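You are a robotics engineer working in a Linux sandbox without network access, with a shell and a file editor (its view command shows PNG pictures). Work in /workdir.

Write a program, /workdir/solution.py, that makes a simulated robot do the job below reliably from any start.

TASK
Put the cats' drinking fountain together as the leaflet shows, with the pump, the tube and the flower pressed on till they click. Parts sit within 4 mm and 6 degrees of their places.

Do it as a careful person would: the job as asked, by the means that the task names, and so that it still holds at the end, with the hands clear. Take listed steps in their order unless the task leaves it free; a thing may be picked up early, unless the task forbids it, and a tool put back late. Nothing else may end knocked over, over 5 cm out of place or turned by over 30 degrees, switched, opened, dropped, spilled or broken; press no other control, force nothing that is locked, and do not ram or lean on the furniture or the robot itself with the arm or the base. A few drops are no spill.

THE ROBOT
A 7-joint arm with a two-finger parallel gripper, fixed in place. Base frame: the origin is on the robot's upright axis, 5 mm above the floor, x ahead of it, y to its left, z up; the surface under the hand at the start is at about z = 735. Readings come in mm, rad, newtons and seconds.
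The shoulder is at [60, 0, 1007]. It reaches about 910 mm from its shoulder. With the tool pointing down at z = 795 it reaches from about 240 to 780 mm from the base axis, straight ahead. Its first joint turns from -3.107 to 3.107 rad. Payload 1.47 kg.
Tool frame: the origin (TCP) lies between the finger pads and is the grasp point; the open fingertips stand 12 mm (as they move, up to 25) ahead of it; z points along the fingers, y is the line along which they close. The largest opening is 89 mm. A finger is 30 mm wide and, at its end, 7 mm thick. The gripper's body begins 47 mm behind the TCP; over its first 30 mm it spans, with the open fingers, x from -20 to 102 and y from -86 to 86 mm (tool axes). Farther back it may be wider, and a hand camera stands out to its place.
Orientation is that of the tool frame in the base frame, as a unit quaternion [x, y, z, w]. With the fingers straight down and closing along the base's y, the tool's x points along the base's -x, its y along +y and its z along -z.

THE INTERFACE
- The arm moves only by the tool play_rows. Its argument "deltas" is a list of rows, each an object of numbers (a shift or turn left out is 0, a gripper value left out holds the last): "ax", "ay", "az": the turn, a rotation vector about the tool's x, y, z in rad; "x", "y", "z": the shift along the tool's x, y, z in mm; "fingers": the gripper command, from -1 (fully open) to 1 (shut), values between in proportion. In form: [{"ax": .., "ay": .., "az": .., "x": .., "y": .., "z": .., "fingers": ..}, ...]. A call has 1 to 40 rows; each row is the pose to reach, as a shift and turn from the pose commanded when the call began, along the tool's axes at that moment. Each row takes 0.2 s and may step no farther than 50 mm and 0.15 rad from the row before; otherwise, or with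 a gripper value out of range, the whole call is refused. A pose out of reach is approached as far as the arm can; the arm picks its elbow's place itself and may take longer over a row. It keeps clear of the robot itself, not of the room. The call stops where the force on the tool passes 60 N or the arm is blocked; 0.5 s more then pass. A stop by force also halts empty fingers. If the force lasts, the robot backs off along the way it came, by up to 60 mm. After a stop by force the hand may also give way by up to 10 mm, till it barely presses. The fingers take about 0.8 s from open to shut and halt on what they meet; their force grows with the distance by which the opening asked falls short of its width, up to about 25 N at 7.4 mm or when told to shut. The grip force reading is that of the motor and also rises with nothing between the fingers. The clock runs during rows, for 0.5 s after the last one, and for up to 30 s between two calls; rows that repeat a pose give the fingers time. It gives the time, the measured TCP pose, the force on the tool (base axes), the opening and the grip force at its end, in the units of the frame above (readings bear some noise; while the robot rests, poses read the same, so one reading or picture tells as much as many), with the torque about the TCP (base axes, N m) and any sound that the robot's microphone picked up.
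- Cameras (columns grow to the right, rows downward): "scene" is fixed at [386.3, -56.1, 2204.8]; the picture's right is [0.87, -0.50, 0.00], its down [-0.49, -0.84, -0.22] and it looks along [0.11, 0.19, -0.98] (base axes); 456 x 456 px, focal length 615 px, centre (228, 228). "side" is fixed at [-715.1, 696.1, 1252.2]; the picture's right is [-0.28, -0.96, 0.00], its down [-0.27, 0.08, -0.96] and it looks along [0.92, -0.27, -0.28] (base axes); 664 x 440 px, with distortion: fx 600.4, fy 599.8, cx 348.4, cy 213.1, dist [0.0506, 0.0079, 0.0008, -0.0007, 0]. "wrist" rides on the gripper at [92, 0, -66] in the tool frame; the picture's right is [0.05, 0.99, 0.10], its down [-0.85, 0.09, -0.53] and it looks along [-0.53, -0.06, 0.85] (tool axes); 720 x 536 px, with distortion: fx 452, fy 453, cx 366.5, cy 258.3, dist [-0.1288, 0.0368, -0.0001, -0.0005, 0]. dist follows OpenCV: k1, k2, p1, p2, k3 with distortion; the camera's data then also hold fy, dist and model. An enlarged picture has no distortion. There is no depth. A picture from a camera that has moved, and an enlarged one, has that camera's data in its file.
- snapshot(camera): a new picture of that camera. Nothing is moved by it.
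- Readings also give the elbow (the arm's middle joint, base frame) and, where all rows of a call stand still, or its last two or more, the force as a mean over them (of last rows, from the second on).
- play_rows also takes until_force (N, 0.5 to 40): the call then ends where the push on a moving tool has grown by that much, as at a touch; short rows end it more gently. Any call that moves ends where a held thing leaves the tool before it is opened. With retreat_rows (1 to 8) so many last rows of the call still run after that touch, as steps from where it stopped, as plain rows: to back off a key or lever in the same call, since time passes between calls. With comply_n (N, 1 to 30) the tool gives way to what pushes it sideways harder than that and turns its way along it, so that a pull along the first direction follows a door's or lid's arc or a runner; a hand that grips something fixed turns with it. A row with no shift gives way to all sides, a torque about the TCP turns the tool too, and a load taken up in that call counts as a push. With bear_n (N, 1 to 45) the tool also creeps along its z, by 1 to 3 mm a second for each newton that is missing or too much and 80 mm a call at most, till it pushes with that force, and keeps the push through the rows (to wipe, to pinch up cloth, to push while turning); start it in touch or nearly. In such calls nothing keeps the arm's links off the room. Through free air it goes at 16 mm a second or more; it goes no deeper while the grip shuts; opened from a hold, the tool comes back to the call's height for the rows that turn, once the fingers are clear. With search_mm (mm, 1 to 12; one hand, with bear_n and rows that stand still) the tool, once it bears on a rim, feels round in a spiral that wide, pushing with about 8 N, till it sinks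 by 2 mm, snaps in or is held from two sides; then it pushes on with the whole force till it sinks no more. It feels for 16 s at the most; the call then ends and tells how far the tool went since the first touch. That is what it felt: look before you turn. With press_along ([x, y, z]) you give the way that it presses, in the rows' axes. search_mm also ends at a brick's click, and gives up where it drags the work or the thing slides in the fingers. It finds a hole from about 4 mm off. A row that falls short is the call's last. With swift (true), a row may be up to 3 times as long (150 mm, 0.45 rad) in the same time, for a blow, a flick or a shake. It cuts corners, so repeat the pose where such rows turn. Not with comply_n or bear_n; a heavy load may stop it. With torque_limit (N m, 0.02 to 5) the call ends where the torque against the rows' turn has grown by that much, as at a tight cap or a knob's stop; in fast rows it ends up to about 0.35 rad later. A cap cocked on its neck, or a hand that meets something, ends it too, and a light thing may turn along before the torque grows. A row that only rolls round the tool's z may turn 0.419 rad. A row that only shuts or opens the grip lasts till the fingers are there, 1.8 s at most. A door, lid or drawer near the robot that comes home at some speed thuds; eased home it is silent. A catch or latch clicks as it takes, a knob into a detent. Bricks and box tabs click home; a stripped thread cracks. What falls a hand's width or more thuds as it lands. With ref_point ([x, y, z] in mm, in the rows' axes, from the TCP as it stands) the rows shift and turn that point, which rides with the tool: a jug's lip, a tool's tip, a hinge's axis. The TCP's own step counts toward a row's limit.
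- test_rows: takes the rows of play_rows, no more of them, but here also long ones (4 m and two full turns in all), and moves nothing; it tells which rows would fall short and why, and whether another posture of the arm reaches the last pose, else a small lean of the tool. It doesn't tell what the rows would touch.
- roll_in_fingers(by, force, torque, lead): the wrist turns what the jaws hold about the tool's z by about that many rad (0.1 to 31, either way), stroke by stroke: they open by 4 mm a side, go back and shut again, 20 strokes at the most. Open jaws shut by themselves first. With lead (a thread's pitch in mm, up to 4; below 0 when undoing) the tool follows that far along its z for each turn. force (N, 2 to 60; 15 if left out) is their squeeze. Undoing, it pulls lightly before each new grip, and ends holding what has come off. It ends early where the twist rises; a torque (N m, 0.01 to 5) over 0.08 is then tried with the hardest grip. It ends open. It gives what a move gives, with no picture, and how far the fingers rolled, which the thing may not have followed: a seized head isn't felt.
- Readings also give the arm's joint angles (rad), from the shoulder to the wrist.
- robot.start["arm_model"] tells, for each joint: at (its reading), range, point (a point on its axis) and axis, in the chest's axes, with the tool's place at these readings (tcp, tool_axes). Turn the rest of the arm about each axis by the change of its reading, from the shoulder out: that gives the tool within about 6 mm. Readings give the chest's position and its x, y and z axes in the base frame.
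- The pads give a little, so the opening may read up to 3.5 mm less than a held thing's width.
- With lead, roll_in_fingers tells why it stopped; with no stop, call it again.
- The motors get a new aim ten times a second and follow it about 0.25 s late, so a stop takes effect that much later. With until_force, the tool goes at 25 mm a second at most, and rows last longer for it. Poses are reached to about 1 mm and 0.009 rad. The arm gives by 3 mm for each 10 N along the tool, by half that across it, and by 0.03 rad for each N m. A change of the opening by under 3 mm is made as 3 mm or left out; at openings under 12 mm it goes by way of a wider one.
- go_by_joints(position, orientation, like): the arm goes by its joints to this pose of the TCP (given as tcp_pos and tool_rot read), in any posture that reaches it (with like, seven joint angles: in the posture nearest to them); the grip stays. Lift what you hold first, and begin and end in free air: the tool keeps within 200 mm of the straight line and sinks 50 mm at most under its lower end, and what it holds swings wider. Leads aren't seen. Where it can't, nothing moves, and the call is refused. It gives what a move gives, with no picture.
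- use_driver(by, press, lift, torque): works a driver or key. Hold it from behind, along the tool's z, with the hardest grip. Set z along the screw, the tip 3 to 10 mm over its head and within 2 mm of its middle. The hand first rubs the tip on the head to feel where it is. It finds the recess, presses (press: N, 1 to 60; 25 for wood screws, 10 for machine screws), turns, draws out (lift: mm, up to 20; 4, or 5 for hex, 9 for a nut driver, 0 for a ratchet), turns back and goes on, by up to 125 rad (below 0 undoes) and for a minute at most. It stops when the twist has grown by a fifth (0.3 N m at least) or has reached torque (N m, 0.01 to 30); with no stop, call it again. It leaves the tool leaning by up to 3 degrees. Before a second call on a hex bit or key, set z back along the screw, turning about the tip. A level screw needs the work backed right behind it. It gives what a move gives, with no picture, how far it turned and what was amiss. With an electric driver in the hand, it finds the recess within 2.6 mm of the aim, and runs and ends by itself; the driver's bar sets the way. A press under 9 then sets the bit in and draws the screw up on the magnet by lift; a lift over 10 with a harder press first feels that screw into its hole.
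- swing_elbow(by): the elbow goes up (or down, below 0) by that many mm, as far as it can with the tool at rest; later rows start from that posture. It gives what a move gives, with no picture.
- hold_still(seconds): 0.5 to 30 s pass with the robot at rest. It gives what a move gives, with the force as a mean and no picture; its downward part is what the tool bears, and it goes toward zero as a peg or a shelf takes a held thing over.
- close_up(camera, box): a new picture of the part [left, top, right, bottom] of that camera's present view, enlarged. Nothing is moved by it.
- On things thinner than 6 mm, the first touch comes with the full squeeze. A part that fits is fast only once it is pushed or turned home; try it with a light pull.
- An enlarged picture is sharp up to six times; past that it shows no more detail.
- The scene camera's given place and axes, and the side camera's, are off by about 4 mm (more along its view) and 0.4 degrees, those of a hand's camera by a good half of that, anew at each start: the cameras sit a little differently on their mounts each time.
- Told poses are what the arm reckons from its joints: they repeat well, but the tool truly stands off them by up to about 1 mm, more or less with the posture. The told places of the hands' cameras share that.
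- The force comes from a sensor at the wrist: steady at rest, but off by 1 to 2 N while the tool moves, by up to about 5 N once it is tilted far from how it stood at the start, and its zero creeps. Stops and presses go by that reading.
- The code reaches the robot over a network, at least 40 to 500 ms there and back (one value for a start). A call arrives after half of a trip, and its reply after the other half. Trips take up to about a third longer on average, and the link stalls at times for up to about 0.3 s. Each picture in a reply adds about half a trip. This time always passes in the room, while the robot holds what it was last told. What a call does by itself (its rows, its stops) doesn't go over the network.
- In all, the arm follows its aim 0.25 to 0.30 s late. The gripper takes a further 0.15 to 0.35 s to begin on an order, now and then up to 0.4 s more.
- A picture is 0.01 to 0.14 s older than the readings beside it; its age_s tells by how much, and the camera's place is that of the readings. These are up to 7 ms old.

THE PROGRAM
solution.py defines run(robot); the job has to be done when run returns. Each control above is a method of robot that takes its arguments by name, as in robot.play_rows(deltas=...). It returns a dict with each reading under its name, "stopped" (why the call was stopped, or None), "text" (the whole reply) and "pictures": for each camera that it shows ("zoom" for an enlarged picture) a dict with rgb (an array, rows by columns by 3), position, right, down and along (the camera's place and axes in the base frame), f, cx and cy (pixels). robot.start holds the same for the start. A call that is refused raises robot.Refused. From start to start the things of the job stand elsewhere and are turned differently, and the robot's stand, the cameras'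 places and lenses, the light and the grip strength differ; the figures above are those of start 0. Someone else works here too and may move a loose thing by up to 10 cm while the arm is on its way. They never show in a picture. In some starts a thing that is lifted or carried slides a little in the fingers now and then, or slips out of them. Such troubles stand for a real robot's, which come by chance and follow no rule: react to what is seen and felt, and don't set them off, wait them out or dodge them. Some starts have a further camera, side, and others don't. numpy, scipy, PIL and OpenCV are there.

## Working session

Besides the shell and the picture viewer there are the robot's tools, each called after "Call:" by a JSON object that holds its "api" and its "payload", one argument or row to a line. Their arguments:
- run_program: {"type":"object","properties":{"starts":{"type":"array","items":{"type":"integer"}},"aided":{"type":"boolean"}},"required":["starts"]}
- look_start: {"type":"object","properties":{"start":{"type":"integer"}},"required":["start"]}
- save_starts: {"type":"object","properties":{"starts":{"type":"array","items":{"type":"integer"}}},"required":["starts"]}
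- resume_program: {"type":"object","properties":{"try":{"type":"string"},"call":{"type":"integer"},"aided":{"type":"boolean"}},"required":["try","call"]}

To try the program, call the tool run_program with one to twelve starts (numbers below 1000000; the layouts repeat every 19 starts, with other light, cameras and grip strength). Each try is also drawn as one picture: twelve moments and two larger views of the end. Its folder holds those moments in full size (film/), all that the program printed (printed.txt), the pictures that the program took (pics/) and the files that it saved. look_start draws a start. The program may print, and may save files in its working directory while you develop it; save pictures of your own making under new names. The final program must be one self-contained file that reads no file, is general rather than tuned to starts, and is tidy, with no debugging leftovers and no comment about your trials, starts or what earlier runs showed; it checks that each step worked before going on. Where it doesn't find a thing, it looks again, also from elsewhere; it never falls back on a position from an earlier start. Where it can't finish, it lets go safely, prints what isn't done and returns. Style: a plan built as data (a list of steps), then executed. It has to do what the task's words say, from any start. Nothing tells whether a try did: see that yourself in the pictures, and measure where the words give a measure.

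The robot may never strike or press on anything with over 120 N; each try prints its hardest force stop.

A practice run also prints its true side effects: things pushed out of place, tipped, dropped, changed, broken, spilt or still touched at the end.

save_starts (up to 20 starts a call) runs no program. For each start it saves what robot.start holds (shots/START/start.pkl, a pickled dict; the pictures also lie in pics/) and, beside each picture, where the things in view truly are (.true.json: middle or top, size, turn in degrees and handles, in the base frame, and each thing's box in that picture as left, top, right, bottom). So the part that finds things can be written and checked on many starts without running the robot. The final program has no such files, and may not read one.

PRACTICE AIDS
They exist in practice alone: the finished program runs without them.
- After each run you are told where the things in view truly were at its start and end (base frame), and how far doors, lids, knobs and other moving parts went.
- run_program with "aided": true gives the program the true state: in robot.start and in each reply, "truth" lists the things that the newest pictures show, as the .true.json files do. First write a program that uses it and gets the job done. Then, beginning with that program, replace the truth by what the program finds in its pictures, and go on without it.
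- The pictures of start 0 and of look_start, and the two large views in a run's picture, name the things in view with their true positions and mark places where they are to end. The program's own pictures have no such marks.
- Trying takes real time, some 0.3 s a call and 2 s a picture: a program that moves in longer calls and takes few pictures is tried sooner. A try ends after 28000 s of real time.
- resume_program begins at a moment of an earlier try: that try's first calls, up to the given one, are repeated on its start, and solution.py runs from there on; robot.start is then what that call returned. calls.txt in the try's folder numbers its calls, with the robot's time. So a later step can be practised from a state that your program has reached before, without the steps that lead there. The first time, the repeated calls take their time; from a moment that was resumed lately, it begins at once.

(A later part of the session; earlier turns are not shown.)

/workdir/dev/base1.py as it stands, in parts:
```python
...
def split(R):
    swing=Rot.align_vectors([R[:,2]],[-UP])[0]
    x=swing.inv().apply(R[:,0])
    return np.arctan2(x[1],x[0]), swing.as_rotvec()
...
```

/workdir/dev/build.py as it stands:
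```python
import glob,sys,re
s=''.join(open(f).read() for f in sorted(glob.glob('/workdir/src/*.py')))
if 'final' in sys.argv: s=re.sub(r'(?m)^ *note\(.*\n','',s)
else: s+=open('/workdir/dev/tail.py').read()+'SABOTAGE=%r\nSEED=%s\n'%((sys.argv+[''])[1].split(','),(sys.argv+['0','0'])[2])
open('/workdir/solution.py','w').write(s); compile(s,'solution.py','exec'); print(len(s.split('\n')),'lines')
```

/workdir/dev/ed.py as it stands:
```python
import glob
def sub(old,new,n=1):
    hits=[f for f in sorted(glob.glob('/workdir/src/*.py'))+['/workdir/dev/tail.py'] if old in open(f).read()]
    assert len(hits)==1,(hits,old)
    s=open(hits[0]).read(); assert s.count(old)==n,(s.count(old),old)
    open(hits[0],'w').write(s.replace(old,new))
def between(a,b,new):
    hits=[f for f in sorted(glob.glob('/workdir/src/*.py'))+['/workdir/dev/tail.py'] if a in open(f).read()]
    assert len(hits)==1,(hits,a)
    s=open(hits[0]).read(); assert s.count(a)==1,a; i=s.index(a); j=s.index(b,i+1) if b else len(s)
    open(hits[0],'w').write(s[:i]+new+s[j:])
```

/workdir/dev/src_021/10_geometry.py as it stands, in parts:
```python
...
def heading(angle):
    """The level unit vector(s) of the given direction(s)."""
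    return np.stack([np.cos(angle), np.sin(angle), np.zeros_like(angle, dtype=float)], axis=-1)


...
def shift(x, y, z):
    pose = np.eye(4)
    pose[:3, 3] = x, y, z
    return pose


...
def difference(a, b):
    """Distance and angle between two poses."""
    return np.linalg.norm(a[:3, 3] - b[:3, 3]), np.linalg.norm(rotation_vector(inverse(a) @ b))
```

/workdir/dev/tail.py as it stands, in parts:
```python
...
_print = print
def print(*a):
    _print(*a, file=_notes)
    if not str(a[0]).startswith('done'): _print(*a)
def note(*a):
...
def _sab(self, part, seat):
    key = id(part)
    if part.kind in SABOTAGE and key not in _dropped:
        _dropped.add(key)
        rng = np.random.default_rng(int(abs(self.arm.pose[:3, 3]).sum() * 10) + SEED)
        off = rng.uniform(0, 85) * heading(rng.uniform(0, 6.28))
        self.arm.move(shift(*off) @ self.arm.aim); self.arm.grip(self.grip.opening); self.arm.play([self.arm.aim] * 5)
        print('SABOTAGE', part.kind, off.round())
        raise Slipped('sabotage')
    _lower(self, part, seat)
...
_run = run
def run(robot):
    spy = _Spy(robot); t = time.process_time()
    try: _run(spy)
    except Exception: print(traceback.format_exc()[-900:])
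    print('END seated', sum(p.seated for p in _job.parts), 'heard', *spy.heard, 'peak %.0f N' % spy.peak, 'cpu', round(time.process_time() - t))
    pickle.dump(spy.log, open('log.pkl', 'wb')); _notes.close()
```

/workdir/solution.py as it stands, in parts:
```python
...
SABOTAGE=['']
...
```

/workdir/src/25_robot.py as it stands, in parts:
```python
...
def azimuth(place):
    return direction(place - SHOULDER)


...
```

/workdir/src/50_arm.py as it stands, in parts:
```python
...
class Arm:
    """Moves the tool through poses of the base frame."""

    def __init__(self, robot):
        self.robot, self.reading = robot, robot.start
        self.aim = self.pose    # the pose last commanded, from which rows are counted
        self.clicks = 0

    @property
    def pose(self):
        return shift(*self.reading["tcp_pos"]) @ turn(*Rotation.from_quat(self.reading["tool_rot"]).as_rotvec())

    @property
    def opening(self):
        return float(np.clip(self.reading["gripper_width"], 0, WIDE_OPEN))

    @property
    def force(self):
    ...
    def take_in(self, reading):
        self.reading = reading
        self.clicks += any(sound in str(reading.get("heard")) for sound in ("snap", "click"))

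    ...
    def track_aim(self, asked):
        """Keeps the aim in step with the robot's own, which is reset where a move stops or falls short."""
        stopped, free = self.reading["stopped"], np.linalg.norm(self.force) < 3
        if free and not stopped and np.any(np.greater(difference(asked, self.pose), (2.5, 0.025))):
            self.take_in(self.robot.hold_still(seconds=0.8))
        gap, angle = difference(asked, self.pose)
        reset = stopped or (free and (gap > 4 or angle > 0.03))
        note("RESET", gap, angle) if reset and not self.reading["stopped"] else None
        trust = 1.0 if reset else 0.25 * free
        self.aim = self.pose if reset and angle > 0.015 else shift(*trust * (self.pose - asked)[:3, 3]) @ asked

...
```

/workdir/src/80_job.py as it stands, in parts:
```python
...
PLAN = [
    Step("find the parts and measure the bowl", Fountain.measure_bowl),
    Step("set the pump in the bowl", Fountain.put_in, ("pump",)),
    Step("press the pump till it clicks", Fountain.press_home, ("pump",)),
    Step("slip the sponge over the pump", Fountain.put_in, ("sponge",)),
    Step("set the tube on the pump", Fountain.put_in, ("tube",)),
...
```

Call:
{"api": "run_program", "payload": {
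  "starts": [27,46,38,39,40,42,43,44],
  "aided": true
}}

```text
start 27: the program ran to its end; ended at 650 s after 370 calls; force stops 0; side effects: none; picture: runs/034_start27/film.png
truly, at the start (base frame, mm): fountain bowl middle [685.0, 301.0, 784.0], turned -32.0 degrees; sponge sleeve middle [527.0, 490.0, 758.0], turned -23.0 degrees; filter basket middle [427.0, 570.0, 760.0], turned 32.0 degrees; charcoal filter middle [405.0, 327.0, 759.0], turned -55.0 degrees; charcoal filter middle [759.0, -50.0, 759.0], turned -57.0 degrees; drinking dish middle [931.0, 52.0, 762.0], turned -50.0 degrees; fountain pump middle [631.0, 499.0, 768.0], turned 26.0 degrees; riser tube middle [663.0, 90.0, 757.0], turned -15.0 degrees; flower spout middle [538.0, 187.0, 760.0], turned 78.0 degrees
truly, at the end (base frame, mm): fountain bowl middle [685.0, 301.0, 784.0], turned -32.0 degrees; sponge sleeve middle [685.0, 301.0, 771.0], turned -22.0 degrees; filter basket middle [685.0, 301.0, 803.0], turned 61.0 degrees; charcoal filter middle [651.0, 321.0, 806.0], turned 62.0 degrees; charcoal filter middle [720.0, 282.0, 806.0], turned -119.0 degrees; drinking dish middle [685.0, 302.0, 829.0], turned -48.0 degrees; fountain pump middle [685.0, 301.0, 775.0], turned 12.0 degrees; riser tube middle [685.0, 301.0, 823.0], turned 125.0 degrees; flower spout middle [685.0, 301.0, 864.0], turned 137.0 degrees
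#360 t630.6 STOP stopped in row 2: the arm was blocked; the commanded pose is now the measured one [691.4, 304.9, 904.1] 0.0
END seated 9 heard snap snap snap peak 31 N cpu 56

start 46: the program ran to its end; ended at 722 s after 410 calls; force stops 0; side effects: none; picture: runs/034_start46/film.png
truly, at the start (base frame, mm): fountain bowl middle [685.0, 301.0, 784.0], turned -32.0 degrees; sponge sleeve middle [527.0, 490.0, 758.0], turned -23.0 degrees; filter basket middle [427.0, 570.0, 760.0], turned 32.0 degrees; charcoal filter middle [405.0, 327.0, 759.0], turned -55.0 degrees; charcoal filter middle [759.0, -50.0, 759.0], turned -57.0 degrees; drinking dish middle [931.0, 52.0, 762.0], turned -50.0 degrees; fountain pump middle [631.0, 499.0, 768.0], turned 26.0 degrees; riser tube middle [663.0, 90.0, 757.0], turned -15.0 degrees; flower spout middle [538.0, 187.0, 760.0], turned 78.0 degrees
truly, at the end (base frame, mm): fountain bowl middle [685.0, 301.0, 784.0], turned -32.0 degrees; sponge sleeve middle [686.0, 301.0, 771.0], turned -15.0 degrees; filter basket middle [685.0, 300.0, 803.0], turned 61.0 degrees; charcoal filter middle [651.0, 320.0, 806.0], turned 61.0 degrees; charcoal filter middle [719.0, 280.0, 806.0], turned -119.0 degrees; drinking dish middle [685.0, 300.0, 829.0], turned -47.0 degrees; fountain pump middle [685.0, 301.0, 775.0], turned 13.0 degrees; riser tube middle [685.0, 301.0, 823.0], turned 144.0 degrees; flower spout middle [685.0, 301.0, 864.0], turned 136.0 degrees
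#69 t138.9 STOP stopped in row 2: the arm was blocked; the commanded pose is now the measured one [684.0, 300.2, 820.4] 0.0
trouble: the basket does not sit right
#324 t587.5 STOP stopped in row 6: the held thing left the tool; the commanded pose is now the measured one [835.7, 51.9, 808.6] 17.2
trouble: the part slipped out of the fingers
END seated 9 heard snap snap snap peak 32 N cpu 73

start 38: the program ran to its end; ended at 669 s after 308 calls; force stops 0; side effects: none; picture: runs/034_start38/film.png
truly, at the start (base frame, mm): fountain bowl middle [624.0, 315.0, 774.0], turned -70.0 degrees; sponge sleeve middle [376.0, 278.0, 747.0], turned -102.0 degrees; filter basket middle [859.0, 157.0, 749.0], turned 51.0 degrees; charcoal filter middle [278.0, 358.0, 748.0], turned 140.0 degrees; charcoal filter middle [715.0, 26.0, 748.0], turned 122.0 degrees; drinking dish middle [333.0, 564.0, 751.0], turned 24.0 degrees; fountain pump middle [503.0, 499.0, 757.0], turned -42.0 degrees; riser tube middle [554.0, 92.0, 746.0], turned -113.0 degrees; flower spout middle [392.0, 422.0, 748.0], turned 73.0 degrees
truly, at the end (base frame, mm): fountain bowl middle [628.0, 318.0, 774.0], turned -70.0 degrees; sponge sleeve middle [628.0, 317.0, 761.0], turned -111.0 degrees; filter basket middle [628.0, 318.0, 795.0], turned -10.0 degrees; charcoal filter middle [636.0, 360.0, 798.0], turned -10.0 degrees; charcoal filter middle [621.0, 276.0, 798.0], turned 170.0 degrees; drinking dish middle [629.0, 317.0, 824.0], turned 18.0 degrees; fountain pump middle [628.0, 318.0, 765.0], turned -37.0 degrees; riser tube middle [628.0, 318.0, 816.0], turned 125.0 degrees; flower spout middle [628.0, 318.0, 861.0], turned 65.0 degrees
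#298 t646.1 STOP stopped in row 2: the arm was blocked; the commanded pose is now the measured one [626.2, 317.0, 898.9] 0.0
END seated 9 heard snap snap snap peak 37 N cpu 44

start 39: the program ran to its end; ended at 631 s after 346 calls; force stops 0; side effects: none; picture: runs/034_start39/film.png
truly, at the start (base frame, mm): fountain bowl middle [546.0, 295.0, 788.0], turned -58.0 degrees; sponge sleeve middle [461.0, 134.0, 759.0], turned 166.0 degrees; filter basket middle [796.0, 78.0, 761.0], turned -45.0 degrees; charcoal filter middle [285.0, 343.0, 760.0], turned 136.0 degrees; charcoal filter middle [659.0, -50.0, 760.0], turned -43.0 degrees; drinking dish middle [366.0, 626.0, 763.0], turned 28.0 degrees; fountain pump middle [564.0, 111.0, 770.0], turned -76.0 degrees; riser tube middle [360.0, 252.0, 758.0], turned 40.0 degrees; flower spout middle [291.0, 496.0, 761.0], turned 46.0 degrees
truly, at the end (base frame, mm): fountain bowl middle [570.0, 244.0, 788.0], turned -59.0 degrees; sponge sleeve middle [569.0, 244.0, 774.0], turned -98.0 degrees; filter basket middle [571.0, 244.0, 810.0], turned 60.0 degrees; charcoal filter middle [532.0, 267.0, 813.0], turned 59.0 degrees; charcoal filter middle [610.0, 221.0, 813.0], turned -119.0 degrees; drinking dish middle [569.0, 244.0, 840.0], turned 32.0 degrees; fountain pump middle [570.0, 244.0, 778.0], turned -1.0 degrees; riser tube middle [570.0, 244.0, 832.0], turned -51.0 degrees; flower spout middle [570.0, 244.0, 879.0], turned 47.0 degrees
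trouble: the fingertips did not touch where they should
END seated 9 heard snap snap snap peak 39 N cpu 58

start 40: the program ran to its end; ended at 654 s after 361 calls; force stops 0; side effects: none; picture: runs/034_start40/film.png
truly, at the start (base frame, mm): fountain bowl middle [222.0, 624.0, 781.0], turned -5.0 degrees; sponge sleeve middle [426.0, 436.0, 754.0], turned -91.0 degrees; filter basket middle [542.0, 590.0, 756.0], turned 3.0 degrees; charcoal filter middle [-83.0, 463.0, 755.0], turned -30.0 degrees; charcoal filter middle [588.0, 415.0, 755.0], turned -145.0 degrees; drinking dish middle [-118.0, 709.0, 758.0], turned -8.0 degrees; fountain pump middle [87.0, 408.0, 764.0], turned 116.0 degrees; riser tube middle [273.0, 397.0, 753.0], turned 25.0 degrees; flower spout middle [43.0, 598.0, 756.0], turned -22.0 degrees
truly, at the end (base frame, mm): fountain bowl middle [222.0, 625.0, 781.0], turned -5.0 degrees; sponge sleeve middle [222.0, 624.0, 768.0], turned -84.0 degrees; filter basket middle [222.0, 625.0, 801.0], turned 111.0 degrees; charcoal filter middle [262.0, 640.0, 804.0], turned -68.0 degrees; charcoal filter middle [184.0, 610.0, 804.0], turned 112.0 degrees; drinking dish middle [222.0, 624.0, 828.0], turned -16.0 degrees; fountain pump middle [222.0, 625.0, 772.0], turned 107.0 degrees; riser tube middle [222.0, 625.0, 821.0], turned 170.0 degrees; flower spout middle [222.0, 625.0, 864.0], turned -25.0 degrees
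#71 t144.8 STOP stopped in row 2: the arm was blocked; the commanded pose is now the measured one [222.9, 622.7, 818.6] 0.0
trouble: the dish does not sit in the fingers as it did
#272 t501.2 STOP stopped in row 1: the held thing left the tool; the commanded pose is now the measured one [-116.0, 705.1, 812.8] 17.9
trouble: the part slipped out of the fingers
END seated 9 heard snap snap snap peak 37 N cpu 46

start 42: the program ran to its end; ended at 670 s after 325 calls; force stops 0; side effects: none; picture: runs/034_start42/film.png
truly, at the start (base frame, mm): fountain bowl middle [418.0, 530.0, 774.0], turned -32.0 degrees; sponge sleeve middle [209.0, 459.0, 746.0], turned -99.0 degrees; filter basket middle [676.0, 534.0, 748.0], turned -74.0 degrees; charcoal filter middle [56.0, 405.0, 747.0], turned 174.0 degrees; charcoal filter middle [649.0, 342.0, 747.0], turned -6.0 degrees; drinking dish middle [56.0, 607.0, 750.0], turned 86.0 degrees; fountain pump middle [373.0, 350.0, 756.0], turned -103.0 degrees; riser tube middle [240.0, 610.0, 745.0], turned 165.0 degrees; flower spout middle [528.0, 352.0, 748.0], turned 136.0 degrees
truly, at the end (base frame, mm): fountain bowl middle [419.0, 530.0, 774.0], turned -32.0 degrees; sponge sleeve middle [419.0, 530.0, 760.0], turned -89.0 degrees; filter basket middle [419.0, 531.0, 795.0], turned -164.0 degrees; charcoal filter middle [432.0, 489.0, 799.0], turned -164.0 degrees; charcoal filter middle [408.0, 573.0, 799.0], turned 16.0 degrees; drinking dish middle [419.0, 530.0, 824.0], turned 87.0 degrees; fountain pump middle [419.0, 530.0, 765.0], turned -105.0 degrees; flower spout middle [419.0, 530.0, 862.0], turned 135.0 degrees
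END seated 9 heard snap snap snap peak 34 N cpu 44

start 43: the program ran to its end; ended at 672 s after 385 calls; force stops 0; side effects: none; picture: runs/034_start43/film.png
truly, at the start (base frame, mm): fountain bowl middle [621.0, 348.0, 770.0], turned -45.0 degrees; sponge sleeve middle [466.0, 292.0, 744.0], turned 177.0 degrees; filter basket middle [460.0, 611.0, 746.0], turned 57.0 degrees; charcoal filter middle [251.0, 539.0, 745.0], turned 103.0 degrees; charcoal filter middle [677.0, 100.0, 745.0], turned -24.0 degrees; drinking dish middle [875.0, 233.0, 748.0], turned 39.0 degrees; fountain pump middle [392.0, 390.0, 753.0], turned 170.0 degrees; riser tube middle [429.0, 467.0, 742.0], turned -54.0 degrees; flower spout middle [548.0, 146.0, 745.0], turned -27.0 degrees
truly, at the end (base frame, mm): fountain bowl middle [622.0, 351.0, 770.0], turned -44.0 degrees; sponge sleeve middle [622.0, 351.0, 757.0], turned 96.0 degrees; filter basket middle [622.0, 351.0, 790.0], turned 68.0 degrees; charcoal filter middle [585.0, 366.0, 793.0], turned 68.0 degrees; charcoal filter middle [662.0, 335.0, 793.0], turned -112.0 degrees; drinking dish middle [621.0, 351.0, 818.0], turned -5.0 degrees; fountain pump middle [622.0, 351.0, 761.0], turned 163.0 degrees; riser tube middle [622.0, 351.0, 811.0], turned 148.0 degrees; flower spout middle [622.0, 351.0, 854.0], turned -22.0 degrees
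#67 t136.0 STOP stopped in row 2: the arm was blocked; the commanded pose is now the measured one [620.5, 348.2, 807.3] 0.0
#263 t473.8 STOP stopped in row 1: the held thing left the tool; the commanded pose is now the measured one [870.0, 230.9, 807.2] 18.5
trouble: the part slipped out of the fingers
#374 t650.3 STOP stopped in row 2: the arm was blocked; the commanded pose is now the measured one [619.5, 350.3, 891.8] 0.0
END seated 9 heard snap snap snap peak 36 N cpu 51

start 44: the program ran to its end; ended at 648 s after 334 calls; force stops 0; side effects: none; picture: runs/034_start44/film.png
truly, at the start (base frame, mm): fountain bowl middle [564.0, 184.0, 790.0], turned -63.0 degrees; sponge sleeve middle [489.0, 25.0, 761.0], turned 154.0 degrees; filter basket middle [412.0, 548.0, 763.0], turned 109.0 degrees; charcoal filter middle [185.0, 379.0, 762.0], turned -67.0 degrees; charcoal filter middle [611.0, -150.0, 762.0], turned -43.0 degrees; drinking dish middle [767.0, 15.0, 765.0], turned 29.0 degrees; fountain pump middle [346.0, 280.0, 771.0], turned 65.0 degrees; riser tube middle [296.0, 187.0, 759.0], turned -147.0 degrees; flower spout middle [346.0, 127.0, 762.0], turned 69.0 degrees
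truly, at the end (base frame, mm): fountain bowl middle [564.0, 183.0, 790.0], turned -62.0 degrees; sponge sleeve middle [564.0, 184.0, 776.0], turned -142.0 degrees; filter basket middle [565.0, 183.0, 813.0], turned 57.0 degrees; charcoal filter middle [526.0, 210.0, 816.0], turned 55.0 degrees; charcoal filter middle [603.0, 159.0, 816.0], turned -123.0 degrees; drinking dish middle [564.0, 182.0, 843.0], turned 38.0 degrees; fountain pump middle [564.0, 183.0, 780.0], turned 62.0 degrees; riser tube middle [564.0, 183.0, 835.0], turned -56.0 degrees; flower spout middle [564.0, 183.0, 883.0], turned 178.0 degrees
END seated 9 heard snap snap snap peak 39 N cpu 54
```

```bash
cd /workdir && cat > dev/grips.py <<'EOF'
import sys,re,glob
k=sys.argv[1]
for f in sorted(sum((glob.glob('/workdir/runs/%s_*/notes.txt'%p) for p in sys.argv[2:]),[])):
    on=False; g=''
    for l in open(f):
        l=l.strip()
        if l.startswith('grip '+k): g='lean '+l.split()[-1]+' z'+re.findall(r'\[([^\]]*)\]',l)[0].split()[2]
        if l.startswith('gripped '+k): on=True; s=f[14:-10].replace('_start','/')+' '+g+' '+' '.join(l.split()[2:5])
        elif on and l.startswith('in hand'): b=re.findall(r'\[([^\]]*)\]',l); s+=' |%s z%s r%s'%(l.split()[2],b[0].split()[2],b[1].split()[1])
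        elif on and (l.startswith('lowered') or l.startswith('trouble') or l.startswith('locate')): print(s,l[:28] if l[0]=='t' else ''); on=False
EOF
python3 dev/grips.py dish 032 034; grep -h -B6 "slipped out" runs/02[248]_*/notes.txt runs/03*/notes.txt | grep -o "gripped [a-z]*" | sort | uniq -c
```

```text
032/22 lean 0.22 z42.5 29.5 28.83 23.6 |0.83 z0.21 r-0.01 |0.86 z-0.03 r-0. 
032/26 lean 0.55 z43.6 34.0 33.16 28.2 |0.86 z-0.38 r0. |0.86 z0.15 r0. 
032/30 lean 0.0 z41.5 32.4 32.37 28.0 |0.72 z-0.65 r-0. |0.74 z0.42 r-0. 
032/32 lean 0.55 z41.9 31.8 31.04 28.3 |0.88 z-0.04 r-0. |0.91 z0.17 r-0. 
032/33 lean 0.22 z44.5 31.7 31.37 27.8 |0.82 z0.11 r-0.01 |0.77 z0.25 r0. 
032/34 lean 0.55 z42.5 32.3 31.86 25.3 |0.89 z0.18 r-0. |0.88 z-0. r0. 
032/35 lean 0.55 z40.9 30.1 29.78 28.2 |0.9 z-0.34 r-0. |0.9 z0.6 r-0. 
032/36 lean 0.22 z42.8 29.9 29.2 21.9 |0.82 z0.02 r-0. |0.88 z0.14 r-0. 
032/37 lean 0.0 z39.1 28.9 28.66 21.4 |0.81 z0.14 r-0.01 |0.81 z-0.13 r-0. 
034/27 lean 0.4 z41.5 29.2 28.92 28.3 |0.87 z-0.51 r-0. |0.88 z0.34 r-0. 
034/38 lean 0.0 z40.7 31.8 31.15 21.0 |0.82 z-0.07 r-0.01 |0.8 z0.18 r-0. 
034/39 lean 0.22 z45.6 34.0 32.85 28.1 |0.82 z-0.09 r-0. |0.83 z0.28 r-0. 
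034/40 lean 0.22 z43.6 31.2 30.3 28.2 |0.4 z9. r-0.29 trouble: the dish does not s
034/40 lean 0.22 z43.6 30.8 30.3 27.5 |0.79 z-0.85 r-0.01 |0.8 z0.09 r-0. 
034/42 lean 0.0 z41.2 32.8 31.87 24.1 |0.79 z0.68 r-0. |0.8 z-0.1 r-0. 
034/43  30.8 30.12 27.9 |0.91 z0.08 r-0. trouble: the part slipped ou
034/43  30.8 30.12 28.2 |0.9 z0.2 r-0.01 |0.89 z0.32 r0. 
034/43 lean 0.0 z40. 31.1 30.12 27.9 |0.76 z0.09 r-0.01 |0.82 z0.2 r0. 
034/44 lean 0.22 z41.8 34.6 33.59 28.1 |0.8 z-0.66 r0. |0.76 z0.43 r-0. 
034/46 lean 0.4 z41.4 29.2 28.79 28.2 trouble: the part slipped ou
034/46 lean 0.4 z41.4 29.2 28.79 28.4 |0.86 z0.26 r-0. |0.87 z0.18 r-0. 
      1 gripped basket
      3 gripped dish
      2 gripped filter
      1 gripped pump
      2 gripped sponge
      1 gripped tube
```

```bash
cd /workdir/dev && python3 - <<'EOF'
from ed import *
between('''        stopped, free = self.reading["stopped"]''','''    @property
    def is_twisted''','''        def is_off():
            return free and np.any(np.greater(difference(asked, self.pose), (2.5, 0.03)))

        stopped, free = self.reading["stopped"], np.linalg.norm(self.force) < 3
        if not stopped and is_off():
            self.take_in(self.robot.hold_still(seconds=0.8))
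        reset = stopped or is_off()
        if reset and difference(asked, self.pose)[1] > 0.015:
            self.aim = self.pose
        else:
            self.aim = shift(*(1.0 if reset else 0.25 * free) * (self.pose - asked)[:3, 3]) @ asked

''')
sub('''    try: _run(spy)''','''    if 'short' in SABOTAGE: del PLAN[6:-1]
    try: _run(spy)''')
sub("off = rng.uniform(0, 85) * heading(rng.uniform(0, 6.28))","off = rng.uniform(0, 95) * heading(azimuth(self.bowl.place) + np.pi + rng.uniform(-1.8, 1.8))")
sub("    if not str(a[0]).startswith('done'): _print(*a)","    if str(a[0]).startswith(('not done','END','Trace')) or (SABOTAGE == [''] and not str(a[0]).startswith(('done','#'))): _print(*[str(x)[:900 if 'Trace' in str(x) else 60] for x in a])")
EOF
cd .. && python3 dev/build.py pump,sponge,tube,short 1
```

```text
1735 lines
```

Call:
{"api": "run_program", "payload": {
  "starts": [45,47,48,49,50,51],
  "aided": true
}}

```text
start 45: the program ran to its end; ended at 939 s after 405 calls; force stops 0; side effects: none; picture: runs/035_start45/film.png
truly, at the start (base frame, mm): fountain bowl middle [640.0, 316.0, 790.0], turned -41.0 degrees; sponge sleeve middle [543.0, 177.0, 761.0], turned 61.0 degrees; filter basket middle [421.0, 610.0, 763.0], turned -177.0 degrees; charcoal filter middle [317.0, 404.0, 762.0], turned 147.0 degrees; charcoal filter middle [751.0, -25.0, 762.0], turned -31.0 degrees; drinking dish middle [858.0, 98.0, 765.0], turned 52.0 degrees; fountain pump middle [445.0, 251.0, 771.0], turned 144.0 degrees; riser tube middle [491.0, 423.0, 759.0], turned -65.0 degrees; flower spout middle [598.0, 105.0, 762.0], turned 0.0 degrees
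truly, at the end (base frame, mm): fountain bowl middle [640.0, 316.0, 790.0], turned -41.0 degrees; sponge sleeve middle [639.0, 317.0, 776.0], turned -9.0 degrees; filter basket middle [421.0, 610.0, 763.0], turned -177.0 degrees; charcoal filter middle [317.0, 404.0, 762.0], turned 147.0 degrees; charcoal filter middle [751.0, -25.0, 762.0], turned -31.0 degrees; drinking dish middle [858.0, 98.0, 765.0], turned 52.0 degrees; fountain pump middle [640.0, 316.0, 780.0], turned -179.0 degrees; riser tube middle [640.0, 316.0, 834.0], turned 175.0 degrees; flower spout middle [598.0, 105.0, 762.0], turned 0.0 degrees
END seated 4 heard snap snap peak 35 N cpu 131

start 47: the simulator could not run this start; take another

start 48: the program ran to its end; ended at 751 s after 320 calls; force stops 0; side effects: none; picture: runs/035_start48/film.png
truly, at the start (base frame, mm): fountain bowl middle [544.0, 264.0, 774.0], turned -35.0 degrees; sponge sleeve middle [517.0, 70.0, 745.0], turned 15.0 degrees; filter basket middle [258.0, 631.0, 747.0], turned -29.0 degrees; charcoal filter middle [176.0, 395.0, 746.0], turned -9.0 degrees; charcoal filter middle [760.0, -26.0, 746.0], turned -55.0 degrees; drinking dish middle [867.0, 206.0, 749.0], turned 160.0 degrees; fountain pump middle [441.0, 161.0, 755.0], turned -160.0 degrees; riser tube middle [346.0, 362.0, 743.0], turned 36.0 degrees; flower spout middle [288.0, 212.0, 746.0], turned -19.0 degrees; leaflet middle [680.0, 568.0, 870.0], turned -46.0 degrees
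truly, at the end (base frame, mm): fountain bowl middle [544.0, 264.0, 774.0], turned -35.0 degrees; sponge sleeve middle [543.0, 265.0, 760.0], turned -18.0 degrees; filter basket middle [258.0, 631.0, 747.0], turned -29.0 degrees; charcoal filter middle [176.0, 395.0, 746.0], turned -9.0 degrees; charcoal filter middle [760.0, -26.0, 746.0], turned -55.0 degrees; drinking dish middle [867.0, 206.0, 749.0], turned 160.0 degrees; fountain pump middle [544.0, 264.0, 764.0], turned 136.0 degrees; riser tube middle [544.0, 264.0, 819.0], turned -57.0 degrees; flower spout middle [288.0, 212.0, 746.0], turned -19.0 degrees
END seated 4 heard snap thud snap peak 19 N cpu 98

start 49: the program ran to its end; ended at 946 s after 464 calls; force stops 0; side effects: none; picture: runs/035_start49/film.png
truly, at the start (base frame, mm): fountain bowl middle [279.0, 584.0, 772.0], turned -4.0 degrees; sponge sleeve middle [116.0, 457.0, 744.0], turned -173.0 degrees; filter basket middle [553.0, 644.0, 746.0], turned 6.0 degrees; charcoal filter middle [-23.0, 451.0, 745.0], turned 171.0 degrees; charcoal filter middle [564.0, 413.0, 745.0], turned -1.0 degrees; drinking dish middle [-143.0, 652.0, 748.0], turned 90.0 degrees; fountain pump middle [107.0, 621.0, 754.0], turned 39.0 degrees; riser tube middle [146.0, 701.0, 743.0], turned -108.0 degrees; flower spout middle [415.0, 395.0, 745.0], turned -176.0 degrees
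truly, at the end (base frame, mm): fountain bowl middle [279.0, 585.0, 772.0], turned -5.0 degrees; sponge sleeve middle [279.0, 585.0, 759.0], turned 114.0 degrees; filter basket middle [553.0, 644.0, 746.0], turned 6.0 degrees; charcoal filter middle [-23.0, 451.0, 745.0], turned 171.0 degrees; charcoal filter middle [564.0, 413.0, 745.0], turned -1.0 degrees; drinking dish middle [-143.0, 652.0, 748.0], turned 90.0 degrees; fountain pump middle [279.0, 585.0, 763.0], turned -111.0 degrees; riser tube middle [279.0, 585.0, 816.0], turned -39.0 degrees; flower spout middle [415.0, 395.0, 745.0], turned -176.0 degrees
END seated 4 heard thud snap snap peak 14 N cpu 161

start 50: the program ran to its end; ended at 704 s after 362 calls; force stops 0; side effects: none; picture: runs/035_start50/film.png
truly, at the start (base frame, mm): fountain bowl middle [607.0, 156.0, 769.0], turned -53.0 degrees; sponge sleeve middle [448.0, 142.0, 742.0], turned 59.0 degrees; filter basket middle [345.0, 494.0, 744.0], turned 28.0 degrees; charcoal filter middle [297.0, 292.0, 743.0], turned 119.0 degrees; charcoal filter middle [705.0, -142.0, 743.0], turned -58.0 degrees; drinking dish middle [818.0, 19.0, 746.0], turned 16.0 degrees; fountain pump middle [384.0, 183.0, 752.0], turned -119.0 degrees; riser tube middle [427.0, 266.0, 741.0], turned 109.0 degrees; flower spout middle [542.0, -3.0, 744.0], turned -61.0 degrees
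truly, at the end (base frame, mm): fountain bowl middle [607.0, 156.0, 769.0], turned -53.0 degrees; sponge sleeve middle [606.0, 155.0, 756.0], turned -34.0 degrees; filter basket middle [345.0, 494.0, 744.0], turned 28.0 degrees; charcoal filter middle [297.0, 292.0, 743.0], turned 119.0 degrees; charcoal filter middle [705.0, -142.0, 743.0], turned -58.0 degrees; drinking dish middle [818.0, 19.0, 746.0], turned 16.0 degrees; fountain pump middle [607.0, 156.0, 760.0], turned -160.0 degrees; riser tube middle [607.0, 156.0, 811.0], turned -64.0 degrees; flower spout middle [542.0, -3.0, 744.0], turned -61.0 degrees
END seated 4 heard thud snap thud snap peak 25 N cpu 110

start 51: the program ran to its end; ended at 802 s after 332 calls; force stops 0; side effects: none; picture: runs/035_start51/film.png
truly, at the start (base frame, mm): fountain bowl middle [577.0, 232.0, 773.0], turned -20.0 degrees; sponge sleeve middle [441.0, 165.0, 746.0], turned -68.0 degrees; filter basket middle [439.0, 621.0, 748.0], turned 1.0 degrees; charcoal filter middle [310.0, 365.0, 747.0], turned -49.0 degrees; charcoal filter middle [755.0, -64.0, 747.0], turned -57.0 degrees; drinking dish middle [870.0, 44.0, 750.0], turned 39.0 degrees; fountain pump middle [618.0, 38.0, 756.0], turned -52.0 degrees; riser tube middle [754.0, 205.0, 745.0], turned 69.0 degrees; flower spout middle [497.0, 462.0, 747.0], turned 104.0 degrees
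truly, at the end (base frame, mm): fountain bowl middle [577.0, 232.0, 773.0], turned -20.0 degrees; sponge sleeve middle [577.0, 233.0, 760.0], turned -22.0 degrees; filter basket middle [439.0, 621.0, 748.0], turned 1.0 degrees; charcoal filter middle [310.0, 365.0, 747.0], turned -49.0 degrees; charcoal filter middle [755.0, -64.0, 747.0], turned -57.0 degrees; drinking dish middle [870.0, 44.0, 750.0], turned 39.0 degrees; fountain pump middle [577.0, 232.0, 764.0], turned -47.0 degrees; riser tube middle [577.0, 232.0, 815.0], turned 115.0 degrees; flower spout middle [497.0, 462.0, 747.0], turned 104.0 degrees
END seated 4 heard snap snap peak 21 N cpu 81
```

```bash
cd /workdir && grep -h "^trouble" runs/035_*/notes.txt | sort | uniq -c; grep -c "slide" runs/035_*/notes.txt | tr '\n' ' '; python3 dev/build.py basket,filter,dish,flower 1
```

```text
     17 trouble: sabotage
      1 trouble: the fingertips did not touch where they should
      1 trouble: the part slipped out of the fingers
      1 trouble: the sponge does not lie so that it can be put in
      2 trouble: the sponge was not found
runs/035_start45/notes.txt:1 runs/035_start47/notes.txt:8 runs/035_start48/notes.txt:0 runs/035_start49/notes.txt:1 runs/035_start50/notes.txt:0 runs/035_start51/notes.txt:0 1735 lines
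```

Call:
{"api": "run_program", "payload": {
  "starts": [52,53,54,55,56,57],
  "aided": true
}}

```text
start 52: the program ran to its end; ended at 627 s after 325 calls; force stops 0; side effects: wf filter1 on the floor; picture: runs/036_start52/film.png
truly, at the start (base frame, mm): fountain bowl middle [462.0, 491.0, 785.0], turned 43.0 degrees; sponge sleeve middle [355.0, 339.0, 758.0], turned -116.0 degrees; filter basket middle [672.0, 285.0, 760.0], turned -64.0 degrees; charcoal filter middle [80.0, 666.0, 759.0], turned 138.0 degrees; charcoal filter middle [545.0, 179.0, 759.0], turned -23.0 degrees; drinking dish middle [352.0, 690.0, 762.0], turned 106.0 degrees; fountain pump middle [198.0, 469.0, 768.0], turned -126.0 degrees; riser tube middle [246.0, 388.0, 756.0], turned 104.0 degrees; flower spout middle [300.0, 435.0, 759.0], turned 64.0 degrees
truly, at the end (base frame, mm): fountain bowl middle [462.0, 491.0, 785.0], turned 43.0 degrees; sponge sleeve middle [463.0, 491.0, 772.0], turned -120.0 degrees; filter basket middle [463.0, 491.0, 806.0], turned -94.0 degrees; charcoal filter middle [22.0, 1217.0, 46.0], turned -95.0 degrees; charcoal filter middle [506.0, 489.0, 809.0], turned -93.0 degrees; drinking dish middle [352.0, 690.0, 762.0], turned 106.0 degrees; fountain pump middle [462.0, 491.0, 776.0], turned -130.0 degrees; riser tube middle [462.0, 491.0, 827.0], turned -49.0 degrees; flower spout middle [300.0, 435.0, 759.0], turned 64.0 degrees
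not done: lay the second filter in the basket; lower the dish over the
END seated 6 heard snap snap thud, thud peak 36 N cpu 65

start 53: the program ran to its end; ended at 966 s after 457 calls; force stops 0; side effects: none; picture: runs/036_start53/film.png
truly, at the start (base frame, mm): fountain bowl middle [362.0, 567.0, 788.0], turned -41.0 degrees; sponge sleeve middle [144.0, 503.0, 761.0], turned -54.0 degrees; filter basket middle [610.0, 283.0, 763.0], turned -69.0 degrees; charcoal filter middle [4.0, 735.0, 762.0], turned -121.0 degrees; charcoal filter middle [496.0, 148.0, 762.0], turned 160.0 degrees; drinking dish middle [235.0, 816.0, 765.0], turned -37.0 degrees; fountain pump middle [320.0, 362.0, 771.0], turned 30.0 degrees; riser tube middle [280.0, 671.0, 759.0], turned -150.0 degrees; flower spout middle [114.0, 604.0, 762.0], turned -67.0 degrees
truly, at the end (base frame, mm): fountain bowl middle [441.0, 546.0, 788.0], turned -41.0 degrees; sponge sleeve middle [442.0, 545.0, 775.0], turned -42.0 degrees; filter basket middle [440.0, 546.0, 810.0], turned -90.0 degrees; charcoal filter middle [213.0, 570.0, 761.0], turned 85.0 degrees; charcoal filter middle [496.0, 148.0, 762.0], turned 160.0 degrees; drinking dish middle [231.0, 823.0, 765.0], turned -39.0 degrees; fountain pump middle [441.0, 546.0, 779.0], turned 30.0 degrees; riser tube middle [441.0, 546.0, 831.0], turned -42.0 degrees; flower spout middle [114.0, 604.0, 762.0], turned -67.0 degrees
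not done: lay the first filter in the basket; lay the second filter in
END seated 5 heard snap snap peak 14 N cpu 126

start 54: the program ran to its end; ended at 830 s after 442 calls; force stops 0; side effects: none; picture: runs/036_start54/film.png
truly, at the start (base frame, mm): fountain bowl middle [413.0, 504.0, 772.0], turned -57.0 degrees; sponge sleeve middle [358.0, 288.0, 746.0], turned 38.0 degrees; filter basket middle [631.0, 325.0, 748.0], turned 58.0 degrees; charcoal filter middle [90.0, 627.0, 747.0], turned -15.0 degrees; charcoal filter middle [531.0, 174.0, 747.0], turned -92.0 degrees; drinking dish middle [159.0, 809.0, 750.0], turned 42.0 degrees; fountain pump middle [294.0, 606.0, 755.0], turned -38.0 degrees; riser tube middle [325.0, 645.0, 775.0], turned 25.0 degrees; flower spout middle [260.0, 386.0, 747.0], turned -35.0 degrees
truly, at the end (base frame, mm): fountain bowl middle [343.0, 499.0, 772.0], turned -57.0 degrees; sponge sleeve middle [344.0, 499.0, 759.0], turned 37.0 degrees; filter basket middle [344.0, 499.0, 792.0], turned 96.0 degrees; charcoal filter middle [90.0, 627.0, 747.0], turned -15.0 degrees; charcoal filter middle [549.0, 390.0, 746.0], turned -165.0 degrees; drinking dish middle [159.0, 809.0, 750.0], turned 42.0 degrees; fountain pump middle [343.0, 499.0, 763.0], turned -77.0 degrees; riser tube middle [343.0, 499.0, 812.0], turned 16.0 degrees; flower spout middle [260.0, 386.0, 747.0], turned -35.0 degrees
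not done: lay the first filter in the basket; lay the second filter in
END seated 5 heard snap snap peak 41 N cpu 110

start 55: the program ran to its end; ended at 1981 s after 792 calls; force stops 0; side effects: wf spout on the floor; picture: runs/036_start55/film.png
truly, at the start (base frame, mm): fountain bowl middle [407.0, 457.0, 779.0], turned -74.0 degrees; sponge sleeve middle [474.0, 245.0, 753.0], turned 30.0 degrees; filter basket middle [714.0, 298.0, 755.0], turned 135.0 degrees; charcoal filter middle [104.0, 588.0, 754.0], turned 95.0 degrees; charcoal filter middle [537.0, 101.0, 754.0], turned -64.0 degrees; drinking dish middle [216.0, 740.0, 757.0], turned 11.0 degrees; fountain pump middle [293.0, 589.0, 763.0], turned -70.0 degrees; riser tube middle [340.0, 655.0, 752.0], turned 0.0 degrees; flower spout middle [249.0, 328.0, 755.0], turned -83.0 degrees
truly, at the end (base frame, mm): fountain bowl middle [408.0, 459.0, 779.0], turned -74.0 degrees; sponge sleeve middle [408.0, 459.0, 766.0], turned 26.0 degrees; filter basket middle [409.0, 460.0, 798.0], turned -92.0 degrees; charcoal filter middle [372.0, 452.0, 827.0], turned 92.0 degrees; charcoal filter middle [450.0, 460.0, 801.0], turned -91.0 degrees; drinking dish middle [216.0, 740.0, 757.0], turned 11.0 degrees; fountain pump middle [408.0, 459.0, 770.0], turned -71.0 degrees; riser tube middle [408.0, 459.0, 818.0], turned 142.0 degrees; flower spout middle [-254.0, 819.0, 15.0], turned 92.0 degrees
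not done: lay the second filter in the basket; lower the dish over the
END seated 6 heard snap snap thud, thud, thud, thud peak 27 N cpu 366

start 56: the program ran to its end; ended at 2724 s after 1266 calls; force stops 0; side effects: none; picture: runs/036_start56/film.png
truly, at the start (base frame, mm): fountain bowl middle [693.0, 38.0, 778.0], turned -178.0 degrees; sponge sleeve middle [470.0, 11.0, 753.0], turned 15.0 degrees; filter basket middle [878.0, -153.0, 755.0], turned -31.0 degrees; charcoal filter middle [344.0, 289.0, 754.0], turned -14.0 degrees; charcoal filter middle [695.0, -232.0, 754.0], turned -37.0 degrees; drinking dish middle [528.0, 349.0, 757.0], turned 13.0 degrees; fountain pump middle [501.0, 157.0, 763.0], turned 49.0 degrees; riser tube middle [365.0, 98.0, 752.0], turned 157.0 degrees; flower spout middle [565.0, -109.0, 755.0], turned -95.0 degrees
truly, at the end (base frame, mm): 
not done: set the flower on the tube; press the flower till it clicks;
END seated 8 heard snap snap peak 22 N cpu 650

start 57: the program ran to its end; ended at 1447 s after 620 calls; force stops 0; side effects: none; picture: runs/036_start57/film.png
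truly, at the start (base frame, mm): fountain bowl middle [624.0, 315.0, 774.0], turned -70.0 degrees; sponge sleeve middle [376.0, 278.0, 747.0], turned -102.0 degrees; filter basket middle [859.0, 157.0, 749.0], turned 51.0 degrees; charcoal filter middle [278.0, 359.0, 748.0], turned 140.0 degrees; charcoal filter middle [715.0, 26.0, 748.0], turned 122.0 degrees; drinking dish middle [333.0, 564.0, 751.0], turned 24.0 degrees; fountain pump middle [503.0, 499.0, 757.0], turned -42.0 degrees; riser tube middle [554.0, 93.0, 746.0], turned -113.0 degrees; flower spout middle [392.0, 422.0, 748.0], turned 73.0 degrees
truly, at the end (base frame, mm): fountain bowl middle [624.0, 315.0, 774.0], turned -70.0 degrees; sponge sleeve middle [624.0, 316.0, 761.0], turned -96.0 degrees; filter basket middle [623.0, 315.0, 795.0], turned 65.0 degrees; charcoal filter middle [275.0, 360.0, 748.0], turned 140.0 degrees; charcoal filter middle [347.0, 296.0, 757.0], turned 101.0 degrees; drinking dish middle [333.0, 564.0, 751.0], turned 24.0 degrees; fountain pump middle [624.0, 315.0, 765.0], turned -37.0 degrees; riser tube middle [624.0, 315.0, 816.0], turned 125.0 degrees; flower spout middle [356.0, 452.0, 748.0], turned 30.0 degrees
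not done: lay the first filter in the basket; lay the second filter in
END seated 5 heard snap snap thud peak 33 N cpu 275
```

```bash
cd /workdir && ls && ls src dev && wc -l src/* && ls runs | tail -20
```

```text
dev
pics
runs
shots
solution.py
src
start0
dev:
ba.pkl
ba.py
base0.py
base1.py
build.py
cal.pkl
cal.py
cal2.py
col.py
ed.py
exp.py
grips.py
hunts.pkl
hunts.py
judge.py
lib.py
meas.py
meas2.py
pics.py
reach.py
sheet.py
show.py
src_018
src_021
t1.py
t2.py
t3.py
t4.py
t5.py
t6.py
tail.py
v1.py
v2.py
v3.py

src:
10_geometry.py
20_shapes.py
25_robot.py
30_vision.py
40_survey.py
45_hunt.py
50_arm.py
60_cell.py
70_handling.py
80_job.py
  107 src/10_geometry.py
  190 src/20_shapes.py
   86 src/25_robot.py
  235 src/30_vision.py
   86 src/40_survey.py
   66 src/45_hunt.py
  157 src/50_arm.py
  221 src/60_cell.py
  278 src/70_handling.py
  251 src/80_job.py
 1677 total
034_start27
034_start38
034_start39
034_start40
034_start42
034_start43
034_start44
034_start46
035_start45
035_start47
035_start48
035_start49
035_start50
035_start51
036_start52
036_start53
036_start54
036_start55
036_start56
036_start57
```

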